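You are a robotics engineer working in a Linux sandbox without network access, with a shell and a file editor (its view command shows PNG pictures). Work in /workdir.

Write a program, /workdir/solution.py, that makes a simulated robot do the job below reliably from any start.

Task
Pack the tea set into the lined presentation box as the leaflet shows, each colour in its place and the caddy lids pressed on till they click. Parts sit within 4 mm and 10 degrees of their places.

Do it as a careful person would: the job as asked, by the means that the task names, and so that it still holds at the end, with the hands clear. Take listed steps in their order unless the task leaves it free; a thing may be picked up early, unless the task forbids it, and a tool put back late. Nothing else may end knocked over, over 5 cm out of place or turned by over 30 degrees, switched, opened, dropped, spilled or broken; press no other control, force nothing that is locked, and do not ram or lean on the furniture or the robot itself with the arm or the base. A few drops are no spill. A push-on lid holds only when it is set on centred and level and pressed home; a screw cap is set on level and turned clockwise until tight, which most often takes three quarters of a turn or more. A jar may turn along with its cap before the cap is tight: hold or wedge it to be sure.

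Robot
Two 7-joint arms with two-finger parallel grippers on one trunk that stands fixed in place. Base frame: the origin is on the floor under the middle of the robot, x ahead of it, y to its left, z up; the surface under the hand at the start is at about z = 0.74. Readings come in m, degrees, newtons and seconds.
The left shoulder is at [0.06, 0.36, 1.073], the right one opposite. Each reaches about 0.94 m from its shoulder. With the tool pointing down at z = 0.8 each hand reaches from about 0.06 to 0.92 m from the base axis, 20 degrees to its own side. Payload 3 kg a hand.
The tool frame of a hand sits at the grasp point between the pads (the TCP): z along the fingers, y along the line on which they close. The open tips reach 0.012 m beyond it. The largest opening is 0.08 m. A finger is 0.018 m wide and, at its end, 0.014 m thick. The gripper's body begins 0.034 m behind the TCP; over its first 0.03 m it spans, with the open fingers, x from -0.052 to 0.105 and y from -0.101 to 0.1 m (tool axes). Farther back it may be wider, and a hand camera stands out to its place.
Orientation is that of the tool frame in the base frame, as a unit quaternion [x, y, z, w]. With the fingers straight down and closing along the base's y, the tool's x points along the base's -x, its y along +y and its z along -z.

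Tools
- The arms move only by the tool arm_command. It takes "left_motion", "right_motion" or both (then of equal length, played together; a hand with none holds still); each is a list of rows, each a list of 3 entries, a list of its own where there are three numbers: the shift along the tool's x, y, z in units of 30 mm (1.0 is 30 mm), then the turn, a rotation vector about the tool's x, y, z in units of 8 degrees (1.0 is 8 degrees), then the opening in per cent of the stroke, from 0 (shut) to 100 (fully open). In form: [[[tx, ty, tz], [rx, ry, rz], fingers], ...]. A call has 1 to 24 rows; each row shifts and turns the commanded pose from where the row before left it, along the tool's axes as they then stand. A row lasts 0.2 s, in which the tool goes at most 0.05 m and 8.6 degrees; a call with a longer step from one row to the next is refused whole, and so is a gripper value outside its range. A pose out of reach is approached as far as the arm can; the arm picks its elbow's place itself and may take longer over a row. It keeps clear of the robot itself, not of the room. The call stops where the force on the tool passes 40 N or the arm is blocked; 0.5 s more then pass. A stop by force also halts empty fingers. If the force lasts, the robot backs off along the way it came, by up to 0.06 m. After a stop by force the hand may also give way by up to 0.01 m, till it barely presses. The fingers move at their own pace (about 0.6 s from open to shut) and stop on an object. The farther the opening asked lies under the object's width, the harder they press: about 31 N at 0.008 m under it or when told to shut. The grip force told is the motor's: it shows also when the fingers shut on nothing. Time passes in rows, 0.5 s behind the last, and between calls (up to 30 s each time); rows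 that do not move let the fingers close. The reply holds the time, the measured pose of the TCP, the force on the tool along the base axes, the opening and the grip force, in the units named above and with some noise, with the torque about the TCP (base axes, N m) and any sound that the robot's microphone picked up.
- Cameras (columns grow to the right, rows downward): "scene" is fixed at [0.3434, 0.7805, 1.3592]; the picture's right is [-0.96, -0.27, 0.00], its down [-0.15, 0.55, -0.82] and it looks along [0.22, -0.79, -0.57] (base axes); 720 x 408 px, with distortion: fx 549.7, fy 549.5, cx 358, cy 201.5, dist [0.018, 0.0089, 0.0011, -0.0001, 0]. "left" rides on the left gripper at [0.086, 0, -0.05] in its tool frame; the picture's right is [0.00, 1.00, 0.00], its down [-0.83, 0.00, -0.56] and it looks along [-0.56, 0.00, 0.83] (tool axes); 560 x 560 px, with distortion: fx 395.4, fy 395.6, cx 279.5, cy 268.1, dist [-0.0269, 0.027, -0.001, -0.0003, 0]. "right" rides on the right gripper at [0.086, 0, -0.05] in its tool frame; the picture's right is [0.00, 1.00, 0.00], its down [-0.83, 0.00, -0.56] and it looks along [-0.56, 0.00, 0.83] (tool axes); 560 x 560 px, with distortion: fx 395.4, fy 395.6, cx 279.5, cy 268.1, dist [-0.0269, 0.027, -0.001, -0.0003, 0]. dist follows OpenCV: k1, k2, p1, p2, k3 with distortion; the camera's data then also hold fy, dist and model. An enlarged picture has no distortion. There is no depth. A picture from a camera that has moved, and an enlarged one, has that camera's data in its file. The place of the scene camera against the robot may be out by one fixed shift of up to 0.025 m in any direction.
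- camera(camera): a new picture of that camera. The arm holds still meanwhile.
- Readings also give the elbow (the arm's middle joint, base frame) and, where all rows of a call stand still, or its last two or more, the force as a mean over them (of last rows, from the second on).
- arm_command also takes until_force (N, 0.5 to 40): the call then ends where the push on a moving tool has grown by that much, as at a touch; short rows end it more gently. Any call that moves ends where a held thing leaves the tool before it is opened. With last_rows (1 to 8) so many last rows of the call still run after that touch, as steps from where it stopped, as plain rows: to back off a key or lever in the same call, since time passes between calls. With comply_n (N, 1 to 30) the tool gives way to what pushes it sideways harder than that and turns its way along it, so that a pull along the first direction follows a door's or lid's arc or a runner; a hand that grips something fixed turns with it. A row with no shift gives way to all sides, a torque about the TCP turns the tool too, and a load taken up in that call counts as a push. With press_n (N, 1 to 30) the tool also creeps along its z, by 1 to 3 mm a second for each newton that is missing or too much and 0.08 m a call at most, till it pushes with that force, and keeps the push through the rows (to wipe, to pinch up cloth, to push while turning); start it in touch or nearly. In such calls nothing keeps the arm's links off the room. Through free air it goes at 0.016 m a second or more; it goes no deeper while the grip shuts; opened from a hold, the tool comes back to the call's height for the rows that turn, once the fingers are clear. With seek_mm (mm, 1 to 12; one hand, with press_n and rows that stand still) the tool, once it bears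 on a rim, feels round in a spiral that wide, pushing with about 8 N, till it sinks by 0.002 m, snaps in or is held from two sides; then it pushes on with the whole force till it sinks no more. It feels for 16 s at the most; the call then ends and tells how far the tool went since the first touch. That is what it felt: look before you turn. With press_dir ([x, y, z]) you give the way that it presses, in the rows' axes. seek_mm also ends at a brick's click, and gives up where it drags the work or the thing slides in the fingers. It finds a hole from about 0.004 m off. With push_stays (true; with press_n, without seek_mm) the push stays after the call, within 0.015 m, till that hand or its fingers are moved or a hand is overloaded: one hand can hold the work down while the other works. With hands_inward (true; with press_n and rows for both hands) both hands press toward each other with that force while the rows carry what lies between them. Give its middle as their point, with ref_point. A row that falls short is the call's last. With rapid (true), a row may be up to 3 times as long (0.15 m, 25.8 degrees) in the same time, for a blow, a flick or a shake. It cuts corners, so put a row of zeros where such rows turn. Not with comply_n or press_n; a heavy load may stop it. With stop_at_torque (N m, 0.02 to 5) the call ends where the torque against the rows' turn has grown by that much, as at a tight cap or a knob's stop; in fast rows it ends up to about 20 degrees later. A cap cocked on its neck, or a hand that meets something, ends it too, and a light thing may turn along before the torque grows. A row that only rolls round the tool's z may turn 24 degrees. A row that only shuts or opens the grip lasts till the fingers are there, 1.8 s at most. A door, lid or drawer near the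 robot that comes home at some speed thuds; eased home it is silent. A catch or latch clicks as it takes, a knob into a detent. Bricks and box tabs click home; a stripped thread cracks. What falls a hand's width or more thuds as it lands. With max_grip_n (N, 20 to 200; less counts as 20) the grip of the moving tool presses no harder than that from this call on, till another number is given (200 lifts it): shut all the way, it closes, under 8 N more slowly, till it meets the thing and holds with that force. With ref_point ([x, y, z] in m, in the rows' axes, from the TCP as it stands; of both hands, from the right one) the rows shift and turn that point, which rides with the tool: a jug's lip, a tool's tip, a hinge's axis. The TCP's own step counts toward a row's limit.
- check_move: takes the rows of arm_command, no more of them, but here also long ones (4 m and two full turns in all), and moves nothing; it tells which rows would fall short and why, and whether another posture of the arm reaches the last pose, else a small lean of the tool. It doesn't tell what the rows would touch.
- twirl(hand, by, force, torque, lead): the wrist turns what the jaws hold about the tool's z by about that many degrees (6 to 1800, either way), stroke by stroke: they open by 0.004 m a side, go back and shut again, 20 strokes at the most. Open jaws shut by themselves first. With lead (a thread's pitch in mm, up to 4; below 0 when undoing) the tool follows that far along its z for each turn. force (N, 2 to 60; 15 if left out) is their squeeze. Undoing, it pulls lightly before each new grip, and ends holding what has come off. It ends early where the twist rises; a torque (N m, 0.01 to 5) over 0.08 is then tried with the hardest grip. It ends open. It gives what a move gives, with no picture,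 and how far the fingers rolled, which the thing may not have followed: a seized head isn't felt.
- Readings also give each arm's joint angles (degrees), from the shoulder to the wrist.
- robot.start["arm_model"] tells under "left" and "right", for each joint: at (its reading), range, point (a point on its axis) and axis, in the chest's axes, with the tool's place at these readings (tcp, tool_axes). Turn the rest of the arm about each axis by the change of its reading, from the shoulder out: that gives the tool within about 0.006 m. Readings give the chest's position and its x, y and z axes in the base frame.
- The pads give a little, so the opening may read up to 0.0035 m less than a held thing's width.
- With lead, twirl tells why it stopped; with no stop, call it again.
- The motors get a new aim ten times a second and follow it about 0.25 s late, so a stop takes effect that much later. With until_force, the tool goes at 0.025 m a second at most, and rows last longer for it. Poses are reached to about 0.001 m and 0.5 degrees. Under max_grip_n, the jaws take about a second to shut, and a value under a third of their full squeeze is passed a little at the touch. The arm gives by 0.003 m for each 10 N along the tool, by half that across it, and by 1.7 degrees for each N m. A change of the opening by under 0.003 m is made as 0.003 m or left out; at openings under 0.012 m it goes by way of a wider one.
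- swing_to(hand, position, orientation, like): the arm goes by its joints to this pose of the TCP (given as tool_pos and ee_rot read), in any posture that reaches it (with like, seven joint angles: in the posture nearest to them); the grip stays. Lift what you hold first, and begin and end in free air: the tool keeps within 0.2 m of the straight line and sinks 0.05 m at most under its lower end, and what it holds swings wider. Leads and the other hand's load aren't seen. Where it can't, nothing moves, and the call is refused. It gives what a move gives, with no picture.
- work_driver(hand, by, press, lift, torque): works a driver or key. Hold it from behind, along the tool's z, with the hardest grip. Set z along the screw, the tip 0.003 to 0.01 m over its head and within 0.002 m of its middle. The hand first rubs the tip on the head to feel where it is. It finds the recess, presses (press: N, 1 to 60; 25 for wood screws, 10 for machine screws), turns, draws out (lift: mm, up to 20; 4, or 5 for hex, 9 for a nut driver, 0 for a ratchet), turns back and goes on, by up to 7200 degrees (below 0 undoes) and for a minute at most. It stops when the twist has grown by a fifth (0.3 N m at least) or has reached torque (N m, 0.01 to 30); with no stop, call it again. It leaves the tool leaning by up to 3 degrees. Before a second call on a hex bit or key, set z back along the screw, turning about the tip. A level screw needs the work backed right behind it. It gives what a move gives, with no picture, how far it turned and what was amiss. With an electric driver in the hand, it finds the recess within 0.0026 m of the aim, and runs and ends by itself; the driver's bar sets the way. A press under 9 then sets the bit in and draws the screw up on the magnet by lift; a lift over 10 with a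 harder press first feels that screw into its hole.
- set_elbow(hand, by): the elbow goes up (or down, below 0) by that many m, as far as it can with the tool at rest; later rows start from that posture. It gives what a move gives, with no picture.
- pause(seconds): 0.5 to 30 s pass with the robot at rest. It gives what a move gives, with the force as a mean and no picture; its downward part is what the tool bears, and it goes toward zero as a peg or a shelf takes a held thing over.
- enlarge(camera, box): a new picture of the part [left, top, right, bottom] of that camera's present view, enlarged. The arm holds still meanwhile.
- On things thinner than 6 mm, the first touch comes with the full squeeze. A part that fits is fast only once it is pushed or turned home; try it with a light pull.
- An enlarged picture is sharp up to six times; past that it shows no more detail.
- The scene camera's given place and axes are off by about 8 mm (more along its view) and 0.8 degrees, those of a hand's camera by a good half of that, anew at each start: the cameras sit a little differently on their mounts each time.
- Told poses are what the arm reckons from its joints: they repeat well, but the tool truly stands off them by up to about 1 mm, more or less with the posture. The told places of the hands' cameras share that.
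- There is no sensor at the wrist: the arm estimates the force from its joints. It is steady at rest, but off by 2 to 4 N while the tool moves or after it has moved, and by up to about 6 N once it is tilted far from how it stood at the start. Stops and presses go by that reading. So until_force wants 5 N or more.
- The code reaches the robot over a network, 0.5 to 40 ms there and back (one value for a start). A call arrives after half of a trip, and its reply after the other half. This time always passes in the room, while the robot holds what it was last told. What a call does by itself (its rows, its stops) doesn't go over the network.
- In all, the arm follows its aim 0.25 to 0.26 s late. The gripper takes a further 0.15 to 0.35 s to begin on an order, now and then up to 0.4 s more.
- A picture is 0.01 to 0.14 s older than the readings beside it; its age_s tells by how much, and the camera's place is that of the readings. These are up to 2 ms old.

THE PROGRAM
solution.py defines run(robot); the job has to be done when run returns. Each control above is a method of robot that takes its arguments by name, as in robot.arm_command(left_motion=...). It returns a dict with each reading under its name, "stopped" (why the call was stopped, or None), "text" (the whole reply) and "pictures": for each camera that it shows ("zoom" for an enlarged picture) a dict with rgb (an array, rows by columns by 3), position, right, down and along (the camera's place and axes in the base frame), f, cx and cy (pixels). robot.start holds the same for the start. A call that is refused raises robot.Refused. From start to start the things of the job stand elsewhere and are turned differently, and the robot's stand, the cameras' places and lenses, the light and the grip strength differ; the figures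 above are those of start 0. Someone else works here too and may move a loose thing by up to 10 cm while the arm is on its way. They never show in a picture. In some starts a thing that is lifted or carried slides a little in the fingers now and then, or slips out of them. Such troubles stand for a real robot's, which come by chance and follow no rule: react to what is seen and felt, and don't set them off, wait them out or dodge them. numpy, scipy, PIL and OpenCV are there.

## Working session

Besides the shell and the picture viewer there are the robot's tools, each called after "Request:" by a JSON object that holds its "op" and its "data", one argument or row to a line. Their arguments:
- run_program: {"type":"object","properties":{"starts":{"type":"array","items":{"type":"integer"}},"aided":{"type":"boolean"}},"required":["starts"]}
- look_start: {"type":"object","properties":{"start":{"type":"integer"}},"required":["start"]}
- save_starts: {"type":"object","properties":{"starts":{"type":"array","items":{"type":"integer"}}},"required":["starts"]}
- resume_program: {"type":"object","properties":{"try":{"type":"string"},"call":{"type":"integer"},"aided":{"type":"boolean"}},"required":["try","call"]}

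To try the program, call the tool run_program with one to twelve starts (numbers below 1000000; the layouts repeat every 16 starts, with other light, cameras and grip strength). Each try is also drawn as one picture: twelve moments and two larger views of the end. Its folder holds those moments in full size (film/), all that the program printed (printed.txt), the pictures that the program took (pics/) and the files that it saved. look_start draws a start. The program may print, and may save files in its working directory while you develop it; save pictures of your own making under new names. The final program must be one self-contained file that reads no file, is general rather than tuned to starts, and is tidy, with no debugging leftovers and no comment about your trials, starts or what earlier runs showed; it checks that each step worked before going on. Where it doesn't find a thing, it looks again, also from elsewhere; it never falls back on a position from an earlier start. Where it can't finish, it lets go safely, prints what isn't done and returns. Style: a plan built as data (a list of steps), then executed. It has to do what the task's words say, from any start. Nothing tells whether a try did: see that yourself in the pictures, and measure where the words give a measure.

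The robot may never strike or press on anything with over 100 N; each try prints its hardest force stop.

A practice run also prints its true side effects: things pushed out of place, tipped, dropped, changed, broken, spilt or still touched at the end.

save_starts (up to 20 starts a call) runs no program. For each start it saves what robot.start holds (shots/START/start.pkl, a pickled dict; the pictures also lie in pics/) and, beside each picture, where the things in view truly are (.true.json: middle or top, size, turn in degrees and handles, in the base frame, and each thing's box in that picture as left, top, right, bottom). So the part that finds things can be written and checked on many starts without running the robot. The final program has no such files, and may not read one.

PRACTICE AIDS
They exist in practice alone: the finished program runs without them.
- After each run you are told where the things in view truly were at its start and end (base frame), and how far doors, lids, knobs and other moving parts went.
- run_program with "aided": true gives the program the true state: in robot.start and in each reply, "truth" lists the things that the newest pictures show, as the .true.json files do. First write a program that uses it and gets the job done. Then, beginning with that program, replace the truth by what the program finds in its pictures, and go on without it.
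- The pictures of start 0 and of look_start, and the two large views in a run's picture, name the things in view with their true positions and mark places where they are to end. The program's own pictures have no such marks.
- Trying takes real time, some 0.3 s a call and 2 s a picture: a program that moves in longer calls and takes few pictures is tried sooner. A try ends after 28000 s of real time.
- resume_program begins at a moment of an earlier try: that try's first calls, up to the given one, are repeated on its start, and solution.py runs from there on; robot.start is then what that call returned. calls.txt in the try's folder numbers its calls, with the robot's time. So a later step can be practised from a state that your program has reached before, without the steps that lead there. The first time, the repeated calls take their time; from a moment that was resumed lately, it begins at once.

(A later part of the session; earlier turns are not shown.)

```bash
cd /workdir; ls; wc -l src/*; cat dev/build.sh; cat src/00_head.py src/10_shapes.py src/15_set.py
```

```text
__pycache__
dev
pics
runs
shots
solution.py
src
start0
  138 src/00_head.py
  199 src/10_shapes.py
  178 src/15_set.py
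  278 src/20_vision.py
  322 src/30_scene.py
  130 src/40_reach.py
  182 src/50_planner.py
  118 src/60_hand.py
  298 src/70_job.py
 1843 total
#!/bin/bash
cd /workdir; cat src/*.py > solution.py; [ "$1" = debug ] && cat dev/debug.py >> solution.py; python3 -m py_compile solution.py && wc -l solution.py
"""Packs the tea set into its lined presentation box, step by step as the leaflet shows."""

import copy
import itertools
from collections import namedtuple

import cv2
import numpy as np
from scipy.ndimage import gaussian_filter1d
from scipy.optimize import linear_sum_assignment
from scipy.spatial import cKDTree
from scipy.spatial.transform import Rotation

MM = 0.001
UP = np.array([0.0, 0.0, 1.0])
DOWN = np.diag([-1.0, 1.0, -1.0])       # the tool with its fingers down, closing along the base's y

# The gripper's body, its camera and the wrist, as boxes (lowest corner, highest corner) in the tool's frame
HAND_BOXES = np.array([
    [[-20, -101, -107], [20, 101, -34]], [[-32, -55, -107], [32, 55, -70]], [[-52, -17, -77], [-20, 17, -40]],
    [[73, -14, -80], [110, 14, -42]], [[20, -6, -100], [80, 6, -70]], [[-70, -70, -280], [70, 70, -107]]]) * MM


# ---------------------------------------------------------------------------
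# Geometry: poses are 4 x 4 matrices, angles are in degrees
# ---------------------------------------------------------------------------

def unit(vectors):
    return vectors / np.maximum(np.linalg.norm(vectors, axis=-1, keepdims=True), 1e-12)


def dot(a, b):
    return (a * b).sum(-1)


def wrap(angle):
    return (angle + 180) % 360 - 180


def frame(rotation, position):
    rotation, position = np.asarray(rotation, float), np.asarray(position, float)
    pose = np.zeros(np.broadcast_shapes(rotation.shape[:-2], position.shape[:-1]) + (4, 4))
    pose[..., :3, :3], pose[..., :3, 3], pose[..., 3, 3] = rotation, position, 1
    return pose


def turn_matrix(vectors):
    """Rotation matrices of rotation vectors that are given in degrees."""
    vectors = np.asarray(vectors, float)
    return Rotation.from_rotvec(np.radians(vectors.reshape(-1, 3))).as_matrix().reshape(vectors.shape + (3,))


def level(x, y, z, yaw=0.0):
    return frame(turn_matrix(np.multiply.outer(yaw, UP)), [x, y, z])


def inverse(pose):
    back = np.swapaxes(pose[..., :3, :3], -1, -2)
    return frame(back, -(back @ pose[..., :3, 3:])[..., 0])


def apply(pose, points):
    return points @ pose[:3, :3].T + pose[:3, 3]


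def twisted(pose, twist, pivot):
    """The pose shifted by twist[:3] and turned about the pivot by twist[3:] (radians)."""
    turn = Rotation.from_rotvec(twist[3:]).as_matrix()
    return frame(turn, pivot + twist[:3] - turn @ pivot) @ pose


def raised(pose, height):
    return frame(np.eye(3), np.multiply.outer(height, UP)) @ pose


def yaw_of(pose):
    return np.degrees(np.arctan2(pose[..., 1, 0], pose[..., 0, 0]))


def lean_of(pose):
    return np.degrees(np.arccos(np.clip(pose[..., 2, 2], -1, 1)))


def attitude(angles):
    """The tool's rotation for (yaw, pitch, roll); a positive pitch swings the fingers away from the camera."""
    yaw, pitch, roll = np.moveaxis(np.asarray(angles, float), -1, 0)
    return turn_matrix(np.multiply.outer(yaw, UP)) @ turn_matrix(np.stack([roll, -pitch, 0 * yaw], -1)) @ DOWN


def angles_of(rotation):
    """The inverse of attitude(), with the yaw between -180 and 180."""
    turn = rotation @ DOWN
    yaw = np.degrees(np.arctan2(turn[..., 1, 0] - turn[..., 0, 1], turn[..., 0, 0] + turn[..., 1, 1]))
    swing = turn_matrix(np.multiply.outer(-yaw, UP)) @ turn
    swing = np.degrees(Rotation.from_matrix(swing.reshape(-1, 3, 3)).as_rotvec()).reshape(yaw.shape + (3,))
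    return np.stack([yaw, -swing[..., 1], swing[..., 0]], -1)


def corners(box, margin=0.0):
    """The eight corners of a box that is given as (lowest corner, highest corner)."""
    return np.array(list(itertools.product(*zip(box[0] - margin, box[1] + margin))))


def finger_boxes(width):
    """Both fingers at this opening, as boxes in the tool's frame."""
    one = np.array([[[-9, 0, -8], [9, 14.5, 12]], [[-10, 1, -15], [10, 20, -8]], [[-11, 6, -34], [11, 27, -15]]]) * MM
    one[:, :, 1] += width / 2
    other = one.copy()
    other[:, :, 1] = -one[:, ::-1, 1]
    return np.vstack([one, other])


def gaps(points, tools, boxes, limit):
    """For each tool pose, the least gap between the points and boxes that ride with it, up to a limit."""
    def within(columns, low, high):
        return columns[:, ((columns > low[:, None]) & (columns < high[:, None])).all(0)]

    least = np.full(len(tools), limit)
    if not len(tools):
        return least
    back, boxes = tools[:, :3, :3].transpose(0, 2, 1), np.asarray(boxes)
    halves, middles = (boxes[:, 1] - boxes[:, 0]) / 2, boxes.mean(1) @ back + tools[:, None, :3, 3]
    extents = (halves + limit) @ np.abs(back)
    lows, highs = (middles - extents).min(0), (middles + extents).max(0)
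    nearby = within(np.ascontiguousarray(points.T), lows.min(0), highs.max(0))
    for k, half in enumerate(halves):
        near = within(nearby, lows[k], highs[k])
        for first in range(0, near.shape[1], 1000):
            local = back @ near[:, first:first + 1000] - back @ middles[:, k, :, None]
            least = np.minimum(least, (np.abs(local) - half[:, None]).max(1).min(1))
    return least


def crowding(gap):
    """The price of working with so small a gap."""
    return np.interp(gap / MM, [1.5, 2.5, 4, 7], [5, 2.2, 0.7, 0], left=np.inf)


# ---------------------------------------------------------------------------
# Shapes: outline(eye) gives the edges that a camera sees, plan those that are searched for from above,
# and skin the points that the hand has to keep off. A shape's origin is the middle of its foot.
# ---------------------------------------------------------------------------

def ring(radius, height, count, centre=(0, 0)):
    """Points and tangents round a level circle."""
    angle = np.arange(count) * 2 * np.pi / count
    cos, sin = np.cos(angle), np.sin(angle)
    return np.c_[centre[0] + radius * cos, centre[1] + radius * sin, np.full(count, height)], np.c_[-sin, cos, 0 * cos]


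def loop(points):
    """Points and tangents round a closed curve."""
    return points, unit(np.roll(points, -1, 0) - np.roll(points, 1, 0))


def line(start, end, spacing):
    """Points and tangents along a straight edge, short of its ends."""
    start, end = np.array(start, float), np.array(end, float)
    count = max(3, round(np.linalg.norm(end - start) / spacing))
    return start + np.outer((np.arange(count) + 1) / (count + 1), end - start), np.tile(unit(end - start), (count, 1))


def oblong(x, y, length, width, height, spacing):
    ends = [(x + i * length / 2, y + j * width / 2, height) for i, j in ((-1, -1), (1, -1), (1, 1), (-1, 1))]
    return joined(line(ends[k - 1], ends[k], spacing) for k in range(4))


def joined(curves):
    return tuple(np.vstack(column) for column in zip(*curves))


def sifted(curve, keep):
    return curve[0][keep], curve[1][keep]


def resampled(path, spacing):
    """A polyline's own points, and more between them so that no gap is wider than the spacing."""
    pieces = [np.linspace(a, b, int(np.linalg.norm(b - a) / spacing) + 1, endpoint=False)
              for a, b in zip(path, path[1:])]
    return np.vstack(pieces + [path[-1]])


def block_skin(low, high, spacing=4 * MM):
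    """Points on the top and sides of a block."""
    axes = [np.linspace(a, b, int((b - a) / spacing) + 2) for a, b in zip(low, high)]
    grid = np.stack(np.meshgrid(*axes), -1).reshape(-1, 3)
    return grid[(grid[:, :2] == low[:2]).any(1) | (grid == high).any(1)]


class Round:
    """A turned part, in mm: its outer profile as (radius, height), and as `mouth` a height and the radii that show
    there from above. It may have sharp circles (radius, height[, x]), rounded brims of which only the near side
    shows, tubes that stand out from it (x, height, radius), and a beak that juts out from its top along x."""

    def __init__(self, profile, mouth, circles=(), brims=(), tubes=(), beak=0.0):
        self.profile = resampled(np.array(profile) * MM, 3 * MM)
        self.height, self.beak = self.profile[:, 1].max(), beak * MM
        self.rings = np.vstack([self.flared(ring(r, z, 72)[0]) for r, z in np.array(profile) * MM])
        self.circles = [ring(r * MM, z * MM, int(14 + 1.4 * r), (sum(x) * MM, 0)) for r, z, *x in circles]
        self.openings = np.array([circle for circle in circles if len(circle) == 2]).reshape(-1, 2) * MM
        self.brims = [loop(self.flared(ring(r * MM, z * MM, 60)[0])) for r, z in brims]
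        self.tubes = [np.insert(resampled(np.array(tube) * MM, 2.5 * MM), 1, 0, axis=1) for tube in tubes]
        self.plan = joined(ring(r * MM, mouth[0] * MM, 60) for r in mouth[1:])
        widest = np.maximum.accumulate(self.profile[::-1, 0])[::-1]
        skin = [self.flared(ring(r, z, int(r / (0.6 * MM)) + 1)[0]) for r, z in zip(widest, self.profile[:, 1])]
        skin += [tube[:, :3] + tube[:, 3:] * way for tube in self.tubes for way in np.vstack([np.eye(3), -np.eye(3)])]
        self.skin = np.vstack(skin + [ring(0.4 * widest[-1], self.height, 6)[0]])
        self.span = np.hypot(self.skin[:, 0], self.skin[:, 1]).max()

    def flared(self, points):
        bulge = np.exp(-(np.arctan2(points[:, 1], points[:, 0]) / 0.23) ** 2) * (points[:, 2] > self.height - 3 * MM)
        return points + self.beak * bulge[:, None] * unit(points * [1, 1, 0])

    def inside(self, points):
        """How far points lie within the outer profile."""
        radius = np.interp(points[..., 2], *self.profile.T[::-1], left=0, right=0)
        return radius - np.hypot(points[..., 0], points[..., 1])

    def outline(self, eye):
        curves = [self.silhouette(eye)] + [self.tube_sides(tube, eye) for tube in self.tubes]
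        if eye[2] > self.height:
            curves += [sifted(circle, self.shows_through(circle[0], eye)) for circle in self.circles]
            curves += [sifted(brim, dot(unit(brim[0] * [1, 1, 0]), unit(eye - brim[0])) > 0.05) for brim in self.brims]
        curve = joined(curves)
        for tube in self.tubes:
            rays, balls = unit(eye - curve[0])[:, None], tube[:, :3] - curve[0][:, None]
            covers = (np.linalg.norm(np.cross(balls, rays), axis=2) < 0.85 * tube[:, 3]) & (dot(balls, rays) > 3 * MM)
            curve = sifted(curve, ~covers.any(1))
        return curve

    def shows_through(self, points, eye):
        """Whether each point is seen through all the openings above it."""
        share = (self.openings[:, 1] - points[:, 2:]) / (eye[2] - points[:, 2:])
        passing = np.linalg.norm(points[:, None, :2] + share[..., None] * (eye - points)[:, None, :2], axis=2)
        return ((passing < self.openings[:, 0] - 0.5 * MM) | (share < 1e-6)).all(1)

    def silhouette(self, eye):
        ahead = unit(self.height / 2 * UP - eye)
        right = unit(np.cross(ahead, [0.1, 0.9, 0.4]))
        rays = self.rings - eye
        flat = rays @ np.c_[right, np.cross(ahead, right)] / (rays @ ahead)[:, None]
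        hull = cv2.convexHull(flat.astype(np.float32), returnPoints=False)[:, 0]
        hull = np.r_[hull, hull[0]]
        arc = np.r_[0, np.linalg.norm(np.diff(flat[hull], axis=0), axis=1).cumsum()]
        marks = (np.arange(72) + 0.5) * arc[-1] / 72
        after = np.searchsorted(arc, marks)
        start, end = self.rings[hull[after - 1]], self.rings[hull[after]]
        points = start + (end - start) * ((marks - arc[after - 1]) / (arc[after] - arc[after - 1]))[:, None]
        real = (np.abs(self.inside(points)) < 0.25 * MM) | (np.linalg.norm(end - start, axis=1) < 4 * MM)
        return sifted((points, unit(end - start)), real)

    def tube_sides(self, tube, eye):
        along = unit(np.gradient(tube[:, :3], axis=0))
        side = tube[:, 3:] * unit(np.cross(along, eye - tube[:, :3]))
        points, along = np.vstack([tube[:, :3] + side, tube[:, :3] - side]), np.vstack([along, along])
        sight = points[:, None] + unit(eye - points)[:, None] * np.arange(0, 80, 4)[:, None] * MM
        return sifted((points, along), (self.inside(sight) < 0).all(1))


class Angular:
    """A block (length, width, height) with rounded edges. It may have a channel (length, width) in its top that is
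    open toward x, or a disc of some radius inlaid in each of its faces across x. All in mm."""

    def __init__(self, size, rounding=0.0, channel=(0, 0), disc=0):
        half, self.rounding = np.array(size) * [0.5, 0.5, 1] * MM, rounding * MM
        low, high = half * [-1, -1, 0], half
        self.height, self.span, self.skin = high[2], np.hypot(*high[:2]), block_skin(low, high)
        self.edges, self.inlays = [], []
        core, (length, width) = corners((low, high), -self.rounding), np.array(channel) * MM
        for a, b in itertools.combinations(core, 2):
            if (a != b).sum() == 1 and not (length and (np.minimum(a, b) == core[-1])[::2].all()):
                faces = np.diag(np.where(a == core[-1], 1.0, -1.0))[a == b]
                self.edges.append((faces, *line(a, b, min(3 * MM, np.linalg.norm(b - a) / 6))))
        if length:
            ends = [(high[0] - x * length, y * width / 2, high[2]) for x, y in ((0, 1), (1, 1), (1, -1), (0, -1))]
            self.inlays += [(UP, *line(a, b, min(3 * MM, np.abs(np.subtract(a, b)).max() / 6)))
                            for a, b in zip(ends, ends[1:])]
        self.plan = joined([oblong(0, 0, *np.array(size) * MM, 3 * MM)] + [inlay[1:] for inlay in self.inlays])
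        for side in (-1, 1) if disc else ():
            points = ring(disc * MM, side * high[0], 40)[0][:, ::-1] + high[2] / 2 * UP
            self.inlays.append((np.array([side, 0, 0]), *loop(points)))

    def outline(self, eye):
        curves = [(points, along) for face, points, along in self.inlays if face @ unit(eye - points[0]) > 0.15]
        for faces, points, along in self.edges:
            ray, out = unit(eye - points[0]), faces.sum(0)
            if (faces @ ray).max() > 0.03:
                side = unit(np.cross(along[0], ray))
                side = unit(out) if (faces @ ray).min() > 0.03 else side * np.sign(side @ out)
                curves.append((points + self.rounding * side, along))
        return joined(curves)


class Case:
    """The presentation box. Its x runs along the long side and its y toward the back."""
    LINING, FLOOR = 24 * MM, 10 * MM
    HOLES = [(-131, 64, 23.9), (-28, 64, 30.4), (62, 64, 26.9), (131, 64, 23.9)] + [
        (x, y, 23.1) for y in (-12, -74) for x in (-128, -64, 0)]
    SLOTS = [(x, -8, 8.45, 55.9) for x in (62, 87, 112, 137)] + [(98, -78, 118, 18.9)]

    def __init__(self):
        self.half, self.height, self.span = np.array([168, 111]) * MM, 38 * MM, 202 * MM
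        self.plan = joined([ring(r * MM, self.LINING, 36, (x * MM, y * MM)) for x, y, r in self.HOLES]
                           + [oblong(*np.array(slot) * MM, self.LINING, 5 * MM) for slot in self.SLOTS])
        walls = block_skin(np.r_[-self.half, 0], np.r_[self.half, self.height])
        walls = walls[(np.abs(walls[:, :2]) == self.half).any(1)]
        inner = walls[walls[:, 2] > self.LINING] * np.r_[1 - 3 * MM / self.half, 1]
        lining = block_skin(np.r_[-self.half, self.LINING], np.r_[self.half, self.LINING], 6 * MM)
        self.skin = np.vstack([walls, inner, np.unique(lining, axis=0)])
        self.inlay = joined([self.plan, oblong(0, 0, *(2 * self.half - 6 * MM), self.LINING, 6 * MM)])
        self.brim = oblong(0, 0, *(2 * self.half), 37.6 * MM, 8 * MM)

    def outline(self, eye):
        points = self.inlay[0]
        at_wall = points + (eye - points) * (self.height - self.LINING) / (eye[2] - self.LINING)
        clear = (np.abs(at_wall[:, :2]) < self.half - 4 * MM).all(1)
        beyond = (np.cross(self.brim[1], UP) * unit(eye - self.brim[0])).sum(1) < -0.05
        return joined([sifted(self.inlay, clear), sifted(self.brim, beyond)])


class Board:
    """The leaflet on its stand. Its origin is the middle of its lower edge and it leans back along x."""

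    def __init__(self):
        foot, rise = np.array([0, 210, 5]) * MM, 300 * MM * turn_matrix([0, 28, 0])[:, 2]
        ends = [foot * [1, -1, 1], foot, foot + rise, foot * [1, -1, 1] + rise]
        self.height, self.span = ends[2][2], 0.3
        self.edges = joined(line(ends[k - 1], ends[k], 12 * MM) for k in range(4))
        self.plan = line(ends[0], ends[1], 3 * MM)
        face = np.linspace(np.linspace(ends[0], ends[1], 61), np.linspace(ends[3], ends[2], 61), 61).reshape(-1, 3)
        sides = [face[np.abs(face[:, 1]) == 210 * MM] * [1, 1, share] for share in np.linspace(0.03, 0.95, 14)]
        self.skin = np.vstack([face, *sides])

    def outline(self, eye):
        return self.edges


# ---------------------------------------------------------------------------
# The tea set: what each part looks like, where it may be held, and where it belongs
# ---------------------------------------------------------------------------

# shape:  its geometry;  paint: points that show its colour
# marks:  (points, weights for red, green and blue) that answer most when the part's turn is guessed right
# grasps: the ways to hold it, cheapest first;  turns: the turns at which it looks the same, or None if it is round
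Kind = namedtuple("Kind", "shape paint marks grasps turns", defaults=(None, (), (), (0,)))

# tools: tool poses in the part's frame, each with its price;  holds: the part's pose in the tool's frame once gripped
# plays: how much wider than the part the fingers may open;  rough grasps only serve to fetch a part nearer
Grasps = namedtuple("Grasps", "prices tools holds width plays rough")

PITCHES = (0, 7, -7, 14, -14, 21, -21, -27, -33, -38)
WIDEST = 80


def pinches(width, plays, lows, yaws, spots=(0,), rolls=(0,), price=0.0, pitches=PITCHES, short=0, aside=0, skew=0):
    """Grasps across a width at spots along the part's x, with the pads reaching down to each (height, price).

    The tool may stop short of the spot. It may also stand aside or close at a skew; the pads then push the part home.
    """
    x, yaw, roll = np.array(list(itertools.product(spots, yaws, rolls)), float).T
    plays = np.unique(np.minimum(np.array(plays) + 2 * abs(aside) + abs(skew), WIDEST - width))[::-1]
    price = price + np.abs(x) / 30 + np.abs(roll) / 8 + abs(aside) / 6 + abs(skew) / 10

    def tools(low, pitch, heading, aside):
        rotation = attitude(np.c_[heading, np.full(len(x), pitch), roll])
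        height = low + np.abs(rotation[:, 2]) @ [9, -width / 2, 12]
        return frame(rotation, (np.c_[x, 0 * x, height] + level(0, 0, 0, heading)[:, :3, :2] @ [short, aside]) * MM)

    return [Grasps(price + low_price + abs(pitch) / 12, tools(low, pitch, yaw + skew, aside),
                   inverse(tools(low, pitch, yaw, 0)), width * MM, plays * MM, bool(short or any(rolls)))
            for (low, low_price), pitch in itertools.product(lows, pitches)]


def stretches(width, plays, lows, yaws, short=11, asides=(0, 12, -12), skews=(0,), **more):
    """Grasps with the very tips of the fingers and the hand laid far over, for parts at the end of the arm's reach."""
    return [grasps for aside, skew in itertools.product(asides, skews) for grasps in pinches(
        width, plays, [(low, k) for k, low in enumerate(lows)], yaws, price=3, pitches=(-27, -32, -36, -40, -45),
        short=short, aside=aside, skew=skew, **more)]


def off_axis(angle):
    """The tool's yaws at which the fingers close at least this far from a handle or spout."""
    return ANY_YAW[np.abs(ANY_YAW % 180 - 90) >= angle]


def wall_pinches(radius, height):
    """Grasps of a vessel's wall, with one finger inside it; as they shut, the fingers draw it toward the hand."""
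    yaw, side = np.array(list(itertools.product(ANY_YAW, (1, -1)))).T

    def tools(pitch, roll, reach):
        rotation = attitude(np.c_[yaw, np.full(len(yaw), pitch), roll * side])
        inner_pad = rotation[..., 1] * reach * side[:, None] + 7 * rotation[..., 2]
        return frame(rotation, ((height - 4.5) * UP - inner_pad) * MM)

    return [Grasps(np.full(len(yaw), 6 + abs(pitch) / 12 + roll / 8), tools(pitch, roll, opening / 2 + 9),
                   inverse(tools(pitch, 0, radius)), 5 * MM, np.array([opening - 5]) * MM, True)
            for pitch in (0, -14, -21, -24, -27, -33) for roll, opening in ((0, WIDEST), (6, WIDEST), (12, 48))]


def clear_of(shape, grasps):
    """The grasps, priced by how near the hand comes to the part itself."""
    prices = grasps.prices + crowding(gaps(shape.skin, inverse(grasps.holds), HAND_BOXES, 7 * MM))
    if grasps.rough:
        prices += crowding(gaps(shape.skin, grasps.tools, finger_boxes(grasps.width + grasps.plays[-1]), 4 * MM))
    keep = np.isfinite(prices)
    return grasps._replace(prices=prices[keep], tools=grasps.tools[keep], holds=grasps.holds[keep])


def kind(shape, paint, grasps, marks=(), turns=None, wall=None):
    grasps = [clear_of(shape, option) for option in grasps] + (wall_pinches(wall, shape.height / MM) if wall else [])
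    return Kind(shape, np.vstack([curve[0] for curve in paint]) * MM,
                [(np.array(points, float) * MM, np.array(weights, float)) for points, weights in marks],
                sorted((option for option in grasps if len(option.prices)), key=lambda option: option.prices.min()), turns)


ALL_ROUND = np.arange(0, 360, 10)
ANY_YAW = np.arange(0, 360, 4)
VENT_IN_VIEW = np.arange(50, 320, 10)
CELADON = (-1, 0.3, 0.7)

BOX = Kind(Case())
LEAFLET = Kind(Board())
RACK = Kind(Angular((104, 70, 16)))
CUP = kind(Round([(13, 0), (13.3, 2.5), (18.5, 5.5), (21.4, 11), (22.4, 17), (22.8, 23), (23.8, 24.7), (24.2, 25.8),
                  (23.6, 27.2), (22.3, 27.7)], mouth=(26, 24, 20.2), brims=[(20.2, 26), (24.1, 25.7)]),
           [ring(22, 27.3, 16), ring(18, 20, 16)],
           pinches(48, (18, 10, 5), [(16, 0), (18, 0.4), (20.5, 1.5)], ALL_ROUND)
           + stretches(48, (18, 10), (13,), ANY_YAW), wall=21.5)
CADDY = kind(Round([(22.3, 0), (23, 0.7), (23, 49.6), (22.6, 50)], mouth=(50, 23, 20.3), circles=[(20.3, 50)]),
             [ring(21.6, 50, 24)],
             pinches(46, (18, 10, 5), [(30, 0), (37, 1)], ALL_ROUND) + stretches(46, (18, 10), (29,), ANY_YAW),
             wall=21)
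CADDY_LID = kind(Round([(19, 0), (19, 5.9), (23.1, 6), (23.1, 15.6), (22.7, 16.6), (21.7, 17), (0, 17.1)],
                       mouth=(15, 23.1)),
                 [ring(14, 17, 16)],
                 pinches(46.2, (18, 10, 5), [(7, 0)], ALL_ROUND) + stretches(46.2, (18, 10), (4,), ANY_YAW, short=9))
PITCHER = kind(Round([(21, 0), (24.4, 3), (25.7, 8), (26.2, 15), (25.8, 22), (25, 30), (24.3, 38), (24.4, 44),
                      (25.1, 47), (25.1, 47.7)], mouth=(48, 25, 22.1), brims=[(22.1, 47.7), (25.1, 47.4)], beak=3.3),
               [ring(23.5, 48, 24)],
               pinches(50, (18, 10, 6), [(27.5, 0), (33, 0.5), (39, 1.5)], off_axis(28))
               + stretches(50, (22,), (22,), ANY_YAW, asides=(0, 10, -10)),
               marks=[([(27, y, 47.7) for y in (-1.5, 0, 1.5)], CELADON),
                      ([(23.5, y, 47.7) for y in (-1, 1)], (0, 0, -0.5))], turns=(0,), wall=23)
STRAINER = kind(Round([(12.5, 0), (20, 12.6), (29, 12.7), (29, 20)], mouth=(19, 29, 27, 17.7),
                      circles=[(26.9, 20), (17.9, 14.5), (11.5, 3.3)], brims=[(29, 20)]),
                [ring(21, 14.5, 16), ring(28, 20, 16)],
                pinches(58, (16, 10, 5), [(5, 0), (9, 0.3), (12.5, 1)], ALL_ROUND)
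                + stretches(58, (16, 10), (5,), ANY_YAW, asides=(0, 7, -7)))
POT_LID = kind(Round([(13.6, 0), (13.6, 6), (17.3, 6.1), (17.7, 7.2), (16.2, 8.9), (10, 12), (3.2, 13.5), (3, 17),
                      (4.5, 19.5), (5, 21.5), (4.5, 24.5), (2.5, 26.5), (0, 27)], mouth=(7.5, 17.6),
                     circles=[(1.7, 12, 8.7)], brims=[(17.6, 7.5)], tubes=[[(0, 18, 3.5), (0, 22, 5)]]),
               [ring(13, 11, 16)], pinches(10.5, (16, 8), [(15.5, 0), (17.5, 1)], VENT_IN_VIEW)
               + pinches(10.5, (16, 8), [(15.5, 0), (17.5, 1)], np.setdiff1d(ALL_ROUND, VENT_IN_VIEW), price=1.5)
               + stretches(10.5, (16, 8), (15,), ANY_YAW, short=5),
               marks=[(ring(0.7, 12, 5, (8.7, 0))[0], (0, -0.5, -0.5))], turns=(0,))
HANDLE = [(-27, 39.3, 5.8), (-32, 41.6, 5.4), (-38, 42.3, 5), (-43.4, 39.8, 4.5), (-46.4, 34.4, 4.1), (-46.8, 28.5, 3.8),
          (-45.3, 23.2, 3.9), (-41.9, 19, 4.2), (-37.4, 15.7, 4.4), (-30, 13.5, 4.8)]
SPOUT = [(28.5, 26, 10), (30.3, 38, 7.8), (33.8, 46.5, 4.4)]
TEAPOT = kind(Round([(20, 0), (21, 2.5), (27, 7), (30, 13), (31.5, 19), (31.8, 25), (31, 31), (28.9, 37), (25.7, 42),
                     (21.5, 45.5), (19.3, 47.9), (18.6, 48.7)], mouth=(47, 19.5, 15),
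                    circles=[(15.1, 46.7), (18.2, 48.7)], tubes=[HANDLE, SPOUT]),
              [ring(24, 43, 16)],
              pinches(63.2, (16, 10, 5), [(16.5, 0), (19.5, 0.7)], off_axis(28))
              + stretches(63.2, (18,), (14, 20), off_axis(22), asides=(0, 2, -2), rolls=range(-10, 11, 5)),
              marks=[([(x, 0, z) for x, z, _ in HANDLE[2:8]], CELADON)], turns=(0,))
COASTER = kind(Angular((7, 54, 54), rounding=1.8, disc=20), [line((0, -26, 54), (0, 26, 54), 3)],
               pinches(7, (10, 3.6), [(40, 0), (45, 1)], (90, 270))
               + pinches(54, (16, 8), [(38, 0)], (0, 180), price=4), turns=(0, 180))
SCOOP = kind(Angular((114, 16, 19.5), rounding=0.6, channel=(102, 10.3)),
             [line((-55, y, 19.5), (55, y, 19.5), 5) for y in (-6.5, 6.5)],
             pinches(16, (14, 6), [(11, 0), (14, 1)], (0, 180), range(-48, 49, 16))
             + pinches(16, (22, 12), [(8, 0), (11, 0.3), (14, 1)], (0, 180), range(-51, 52, 17), range(-20, 21, 4), 1.5)
             + stretches(16, (20,), (4, 10.5), (0, 180), 9, (0,), range(-63, 64, 21), spots=range(-48, 49, 12),
                         rolls=range(-12, 13, 6)),
             marks=[([(x, 0, 19.5) for x in (-55, -52, -49, -47)], (1, 0, -0.5))], turns=(0,))

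# Colours as tint() gives them.
GLAZE, BAMBOO = (0.0, -0.31, -0.41), (-0.13, 0.09, 0.19)
PARTS = {
    "pitcher": (PITCHER, GLAZE), "teapot": (TEAPOT, GLAZE), "strainer": (STRAINER, GLAZE), "pot lid": (POT_LID, GLAZE),
    "red caddy": (CADDY, (-0.48, 0.46, 0.07)), "green caddy": (CADDY, (-0.46, -0.35, -0.24)),
    "red lid": (CADDY_LID, (-0.5, 0.69, 0.13)), "green lid": (CADDY_LID, (-0.47, -0.51, -0.32)),
    "white cup": (CUP, (0.21, -0.12, -0.3)), "yellow cup": (CUP, (-0.09, 0.03, 0.36)),
    "pink cup": (CUP, (0.02, 0.16, -0.17)), "green cup": (CUP, (-0.27, -0.35, -0.23)),
    "blue cup": (CUP, (-0.43, -0.28, -0.71)), "black cup": (CUP, (-0.74, -0.08, -0.29)),
    "scoop": (SCOOP, BAMBOO), **{f"coaster {number}": (COASTER, BAMBOO) for number in (1, 2, 3, 4)},
}

# A part goes onto its base with its foot at seat = (x, y, z in mm, turn). It first can touch the base `entry` mm above
# that, and may be let go `slack` mm above it. Steps of one stage may be taken in any order.
Step = namedtuple("Step", "stage part base seat entry slack click", defaults=(14, 0, False))

PLAN = [
    Step(1, "pitcher", "box", (62, 64, 10, -90)),
    Step(1, "teapot", "box", (-28, 64, 10, 0)),
    Step(2, "strainer", "pitcher", (0, 0, 35, 0), entry=12.7),
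    Step(2, "pot lid", "teapot", (0, 0, 40.5, 0), entry=8.5),
    Step(3, "red caddy", "box", (-131, 64, 10, 0)),
    Step(3, "green caddy", "box", (131, 64, 10, 0)),
    Step(4, "red lid", "red caddy", (0, 0, 44, 0), entry=6, click=True),
    Step(4, "green lid", "green caddy", (0, 0, 44, 0), entry=6, click=True),
    Step(5, "green cup", "box", (-128, -74, 10, 0), slack=2),
    Step(5, "white cup", "box", (-128, -12, 10, 0), slack=2),
    Step(5, "yellow cup", "box", (-64, -12, 10, 0), slack=2),
    Step(5, "blue cup", "box", (-64, -74, 10, 0), slack=2),
    Step(5, "pink cup", "box", (0, -12, 10, 0), slack=2),
    Step(5, "black cup", "box", (0, -74, 10, 0), slack=2),
    Step(6, "scoop", "box", (98, -78, 10, 0), slack=4.5),
    Step(6, "coaster 1", "box", (62, -8, 10, 0)),
    Step(6, "coaster 2", "box", (87, -8, 10, 0)),
    Step(6, "coaster 3", "box", (112, -8, 10, 0)),
    Step(6, "coaster 4", "box", (137, -8, 10, 0)),
]
```

```bash
cd /workdir; cat src/20_vision.py
```

```text
# ---------------------------------------------------------------------------
# Pictures
# ---------------------------------------------------------------------------

OPPONENT = np.array([[1 / 3, 1 / 3, 1 / 3], [1, -1, 0], [0.5, 0.5, -1]]).T


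class View:
    """One picture of a hand camera, free of distortion, with the hand's state at that time."""

    def __init__(self, picture, eye, tool, width):
        self.eye, self.tool, self.width = eye, tool, width
        self.lens = np.array([[picture["f"], 0, picture["cx"] - 0.5],
                              [0, picture.get("fy", picture["f"]), picture["cy"] - 0.5], [0, 0, 1]])
        self.size = picture["rgb"].shape[1::-1]
        grid = cv2.initUndistortRectifyMap(self.lens, np.array(picture.get("dist", [0.0] * 5), float),
                                           None, self.lens, self.size, cv2.CV_32FC1)
        smooth = cv2.GaussianBlur(picture["rgb"].astype(np.float32), (0, 0), 0.7)
        self.image = cv2.remap(smooth, *grid, cv2.INTER_CUBIC, borderMode=cv2.BORDER_REPLICATE).clip(0, 255)
        axes = np.array([picture["right"], picture["down"], picture["along"]], float).T
        self.told = frame(Rotation.from_matrix(axes).as_matrix(), picture["position"])
        self.place()

    def place(self):
        """Apply the camera's mounting correction and blank out the fingers."""
        self.pose = self.told @ self.eye.mount
        self.origin = self.pose[:3, 3]
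        self.matrix = self.lens @ inverse(self.pose)[:3]
        self.open = np.zeros(self.size[::-1], np.uint8)
        self.open[4:-4, 4:-4] = 1
        for box in finger_boxes(self.width):
            self.blank(apply(self.tool, corners(box, self.eye.slack)))

    def copy(self):
        twin = copy.copy(self)
        twin.open = self.open.copy()
        return twin

    def blank(self, points):
        """Ignore the part of the picture that these points' hull covers."""
        points = points[(points - self.origin) @ self.pose[:3, 2] > 0.01]
        if len(points):
            cv2.fillConvexPoly(self.open, cv2.convexHull(self.project(points).round().astype(np.int32)), 0)

    def covers(self, pose, span):
        """Whether anything within the span of a pose may be in the picture."""
        depth = (pose[:3, 3] - self.origin) @ self.pose[:3, 2]
        return depth > 0.02 and np.abs(self.project(pose[:3, 3]) / self.size - 0.5).max() < 0.5 + span / depth

    def project(self, points):
        q = points @ self.matrix[:, :3].T + self.matrix[:, 3]
        return q[..., :2] / np.maximum(q[..., 2:], 1e-4)

    def shows(self, pixels):
        u, v = (np.clip(pixels[..., k], 0, self.size[k] - 1).round().astype(int) for k in (0, 1))
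        return self.open[v, u] > 0

    def sample(self, pixels):
        grid = pixels.astype(np.float32).reshape(len(pixels), -1, 2)
        values = cv2.remap(self.image, grid, None, cv2.INTER_LINEAR, borderMode=cv2.BORDER_REPLICATE)
        return values.reshape(*pixels.shape[:-1], 3)

    def flatten(self, chart, height):
        """The picture laid onto a level plane, and where on it the picture is of use."""
        plane = np.array([[0, chart.cell, chart.low[0]], [chart.cell, 0, chart.low[1]], [0, 0, height], [0, 0, 1]])
        warp, size = self.matrix @ plane, chart.shape[::-1]
        flat = cv2.warpPerspective(self.image, warp, size, flags=cv2.INTER_LINEAR | cv2.WARP_INVERSE_MAP)
        seen = cv2.warpPerspective(self.open, warp, size, flags=cv2.INTER_NEAREST | cv2.WARP_INVERSE_MAP)
        rows, columns = np.ogrid[:size[1], :size[0]]
        ahead = warp[2, 0] * columns + warp[2, 1] * rows + warp[2, 2] > 0.03
        return flat, (cv2.erode(seen, np.ones((3, 3))) > 0) & ahead


class Eye:
    """What is known of one hand camera: how it sits on its mount, and how it renders the table."""

    def __init__(self):
        self.mount = np.eye(4)
        self.slack = 8 * MM
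        self.wood = None


class Chart:
    """A grid over a part of the table; rows run along x, columns along y."""

    def __init__(self, low, high, cell):
        self.low, self.cell = np.array(low, float), cell
        self.shape = tuple(int(n) + 1 for n in (np.array(high) - self.low) / cell)

    def places(self, rows, columns):
        return self.low + self.cell * np.stack([rows, columns], -1)


class Edges:
    """How strongly a picture changes across a predicted outline, on either side of it."""
    STEP = 0.5

    def __init__(self, view, points, tangents, reach):
        pixels = view.project(points)
        along = unit(view.project(points + 1e-4 * tangents) - pixels)
        across = along[:, ::-1] * [1, -1]
        keep = view.shows(pixels) & view.shows(pixels + 3 * across) & view.shows(pixels - 3 * across)
        self.view, self.points, self.pixels, self.across = view, points[keep], pixels[keep], across[keep]
        self.middle = int(reach / self.STEP)
        self.offsets = np.arange(-self.middle, self.middle + 1) * self.STEP
        self.strength = np.zeros((0, len(self.offsets)))
        if keep.any():
            steps = np.arange(-self.middle - 1, self.middle + 2) * self.STEP
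            line = self.pixels[:, None] + steps[:, None] * self.across[:, None]
            colours = sum(view.sample(line + k * along[keep, None]) for k in (-1.2, 0, 1.2)) / 3
            self.strength = np.linalg.norm(colours[:, 2:] - colours[:, :-2], axis=2)
            self.strength /= colours.mean((1, 2))[:, None] + 60

    def slopes(self, twists, pivot):
        """Pixels across the outline for a unit of each twist about the pivot."""
        shifts = twists[:, None, :3] + np.cross(twists[:, None, 3:], self.points - pivot)
        return ((self.view.project(self.points + 1e-5 * shifts) - self.pixels) * self.across).sum(2).T / 1e-5

    def support(self, offsets, blur):
        """Total evidence of an edge for each column of trial offsets, which may be out by the blur."""
        index = (offsets / self.STEP + self.middle).round().clip(0, 2 * self.middle).astype(int)
        evidence = self.strength / (self.strength + 0.03 + 0.5 * self.strength.max(1, keepdims=True, initial=0))
        return np.take_along_axis(gaussian_filter1d(evidence, blur / self.STEP), index, 1).sum(0)

    def nearest(self, spread):
        """Offset of the likeliest edge at each point, and the trust in it."""
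        g = self.strength
        peak = np.zeros_like(g)
        peak[:, 1:-1] = g[:, 1:-1] * (g[:, 1:-1] >= g[:, :-2]) * (g[:, 1:-1] > g[:, 2:])
        best = (peak * np.exp(-0.5 * (self.offsets / spread) ** 2)).argmax(1).clip(1, g.shape[1] - 2)
        rows = np.arange(len(g))
        before, at, after = g[rows, best - 1], g[rows, best], g[rows, best + 1]
        fine = np.clip(0.5 * (before - after) / np.minimum(before - 2 * at + after, -1e-9), -1, 1)
        found = peak[rows, best] ** 2
        return self.offsets[best] + self.STEP * fine, found / (found + 0.022 ** 2)


def outlines(shape, pose, views, reach, floor):
    """The edge evidence round a shape's outline in each view that shows some of it."""
    found = []
    for view in views:
        if not view.covers(pose, shape.span):
            continue
        points, tangents = shape.outline(apply(inverse(pose), view.origin))
        points, tangents = apply(pose, points), tangents @ pose[:3, :3].T
        above = points[:, 2] > floor
        pixels = reach * view.lens[0, 0] / np.linalg.norm(view.origin - pose[:3, 3])
        edges = Edges(view, points[above], tangents[above], 4 + min(pixels, 60))
        if len(edges.points) >= 8:
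            edges.share = len(edges.points) / above.sum()
            found.append(edges)
    return found


Match = namedtuple("Match", "pose score seen")


def fit(shape, pose, views, freedom, pivot=None, floor=0.0):
    """Move a shape till its outline lies on the pictures' edges.

    freedom holds the twists by which the pose may be off, each as large as it is likely to get.
    The match tells which share of the outline found an edge, and how many whole outlines were in view.
    """
    freedom = np.array(freedom, float)
    pivot = pose[:3, 3] if pivot is None else pivot
    reach = np.linalg.norm(freedom[:, :3], axis=1).max() + shape.span * np.linalg.norm(freedom[:, 3:], axis=1).max()
    amounts, span, blur = np.zeros(len(freedom)), 1.0, np.inf
    while blur > 0.6:
        groups = outlines(shape, twisted(pose, amounts @ freedom, pivot), views, 1.2 * span * reach, floor)
        if not groups:
            return Match(pose, 0.0, 0.0)
        slopes = [edges.slopes(freedom, pivot) for edges in groups]
        effect = span * np.sqrt((np.vstack(slopes) ** 2).mean(0))
        counts = np.ceil(np.clip(effect / 0.6, 1, (3000 ** (1 / len(freedom)) - 1) / 2)).astype(int)
        steps = np.stack(np.meshgrid(*[np.linspace(-span, span, 2 * n + 1) for n in counts])).reshape(len(freedom), -1)
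        blur = np.linalg.norm(effect / counts) / 3.5
        support = sum(edges.support(slope @ steps, blur) for edges, slope in zip(groups, slopes))
        trials = amounts[:, None] + steps
        amounts, span = trials[:, (support * (1 - 0.04 * (trials ** 2).sum(0))).argmax()], span / 2
    for spread in (2.0, 1.5, 1.0, None):
        moved = twisted(pose, amounts @ freedom, pivot)
        groups = outlines(shape, moved, views, 0, floor)
        if not groups:
            return Match(pose, 0.0, 0.0)
        offsets, trust = np.hstack([edges.nearest(spread or 1.0) for edges in groups])
        if spread is None:
            return Match(moved, float((trust * np.exp(-(offsets / 1.5) ** 4)).mean()), sum(e.share for e in groups))
        slope = np.vstack([edges.slopes(freedom, pivot) for edges in groups])
        amounts = amounts + robust_step(slope, offsets, trust, 0.5 * spread, amounts)


def robust_step(slope, offsets, trust, scale, amounts):
    """Least squares that discounts outliers and holds the amounts near zero where the edges say little."""
    step = np.zeros(slope.shape[1])
    for _ in range(5):
        weight = trust / (1 + ((offsets - slope @ step) / scale) ** 2)
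        step = np.linalg.solve(slope.T @ (slope * weight[:, None]) + 2 * np.eye(len(step)),
                               slope.T @ (weight * offsets) - 2 * amounts)
    return step


def on_table(shift, turn=0.0):
    """The freedom of a thing that stands on a level surface."""
    twists = [[shift, 0, 0, 0, 0, 0], [0, shift, 0, 0, 0, 0]]
    return twists + [[0, 0, 0, 0, 0, np.radians(turn)]] if turn else twists


def edge_field(views, chart, height):
    """Direction (as a doubled angle) and clearness of the edges on which the views agree at this height."""
    total, weights = np.zeros(chart.shape, np.complex64), np.full(chart.shape, 0.25, np.float32)
    for view in views:
        flat, seen = view.flatten(chart, height)
        flat = np.log(flat + 40)
        gx, gy = cv2.Sobel(flat, -1, 0, 1, scale=1 / 8), cv2.Sobel(flat, -1, 1, 0, scale=1 / 8)
        xx, yy, xy = (cv2.transform(product, np.ones((1, 3))) for product in (gx * gx, gy * gy, gx * gy))
        total += seen * (xx - yy + 2j * xy) / (xx + yy + 0.05 ** 2)
        weights += seen
    return total / weights


def propose(shape, field, chart, foot, count, yaws):
    """The poses at which the shape's level edges agree best with an edge field."""
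    points, tangents = shape.plan
    half = int(np.hypot(points[:, 0], points[:, 1]).max() / chart.cell) + 3
    best, turns = np.full(chart.shape, -1, np.float32), np.zeros(chart.shape)
    parts = np.ascontiguousarray(field.real), np.ascontiguousarray(field.imag)
    for yaw in yaws:
        turn = level(0, 0, 0, yaw)
        rows, columns = (apply(turn, points)[:, :2] / chart.cell).round().astype(int).T + half
        direction = -unit(apply(turn, tangents)[:, :2]).dot([1, 1j]) ** 2
        response = 0
        for part, weights in zip(parts, (direction.real, direction.imag)):
            kernel = np.zeros((2 * half + 1,) * 2, np.float32)
            np.add.at(kernel, (rows, columns), weights / len(weights))
            response = response + cv2.filter2D(part, -1, kernel, borderType=cv2.BORDER_CONSTANT)
        turns[response > best] = yaw
        best = np.maximum(best, response)
    rows, columns = np.nonzero((best == cv2.dilate(best, np.ones((11, 11)))) & (best > 0.1))
    order = np.argsort(-best[rows, columns])[:count]
    return [level(*chart.places(rows[k], columns[k]), foot, turns[rows[k], columns[k]]) for k in order]


def calibrate(views, box, pose, height_doubt):
    """Find how one camera sits on its mount, and the box's pose, from the box's edges in several views."""
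    eye = views[0].eye
    sizes = np.diag([8 * MM] * 3 + [0.02] * 3)
    moves = np.diag([0.02, 0.02, height_doubt, 0, 0, 0.1])[[0, 1, 2, 5]]
    amounts = np.r_[np.r_[eye.mount[:3, 3], Rotation.from_matrix(eye.mount[:3, :3]).as_rotvec()] / np.diag(sizes),
                    np.zeros(4)]
    for spread in (8, 6, 4, 3, 2, 1.5, 1, 1):
        moved, slopes, found = twisted(pose, amounts[6:] @ moves, pose[:3, 3]), [], []
        for edges in outlines(box, moved, views, 3 * spread * MM, 0.0):
            axes = edges.view.pose[:3, :3]
            twists = np.hstack([sizes[:, :3] @ axes.T, sizes[:, 3:] @ axes.T])
            slopes.append(np.hstack([-edges.slopes(twists, edges.view.origin), edges.slopes(moves, moved[:3, 3])]))
            found.append(edges.nearest(spread))
        if not found:
            return Match(pose, 0.0, 0.0)
        offsets, trust = np.hstack(found)
        amounts += robust_step(np.vstack(slopes), offsets, trust, 0.4 * spread, amounts)
        eye.mount, eye.slack = twisted(np.eye(4), amounts[:6] @ sizes, np.zeros(3)), 1.5 * MM
        for view in views:
            view.place()
    return fit(box, twisted(pose, amounts[6:] @ moves, pose[:3, 3]), views, on_table(MM, 0.3))


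def colours(view, points):
    """The colours of those points that the view shows."""
    pixels = view.project(points)
    return view.sample(pixels[:, None])[:, 0][view.shows(pixels)]


def tint(views, points):
    """Median colour at these points against the table's: (brightness, redness, yellowness) as log ratios."""
    seen = np.vstack([(colours(view, points) + 8) / (view.eye.wood + 8) for view in views])
    return np.median(np.log(seen) @ OPPONENT, axis=0) if len(seen) else np.full(3, np.nan)
```

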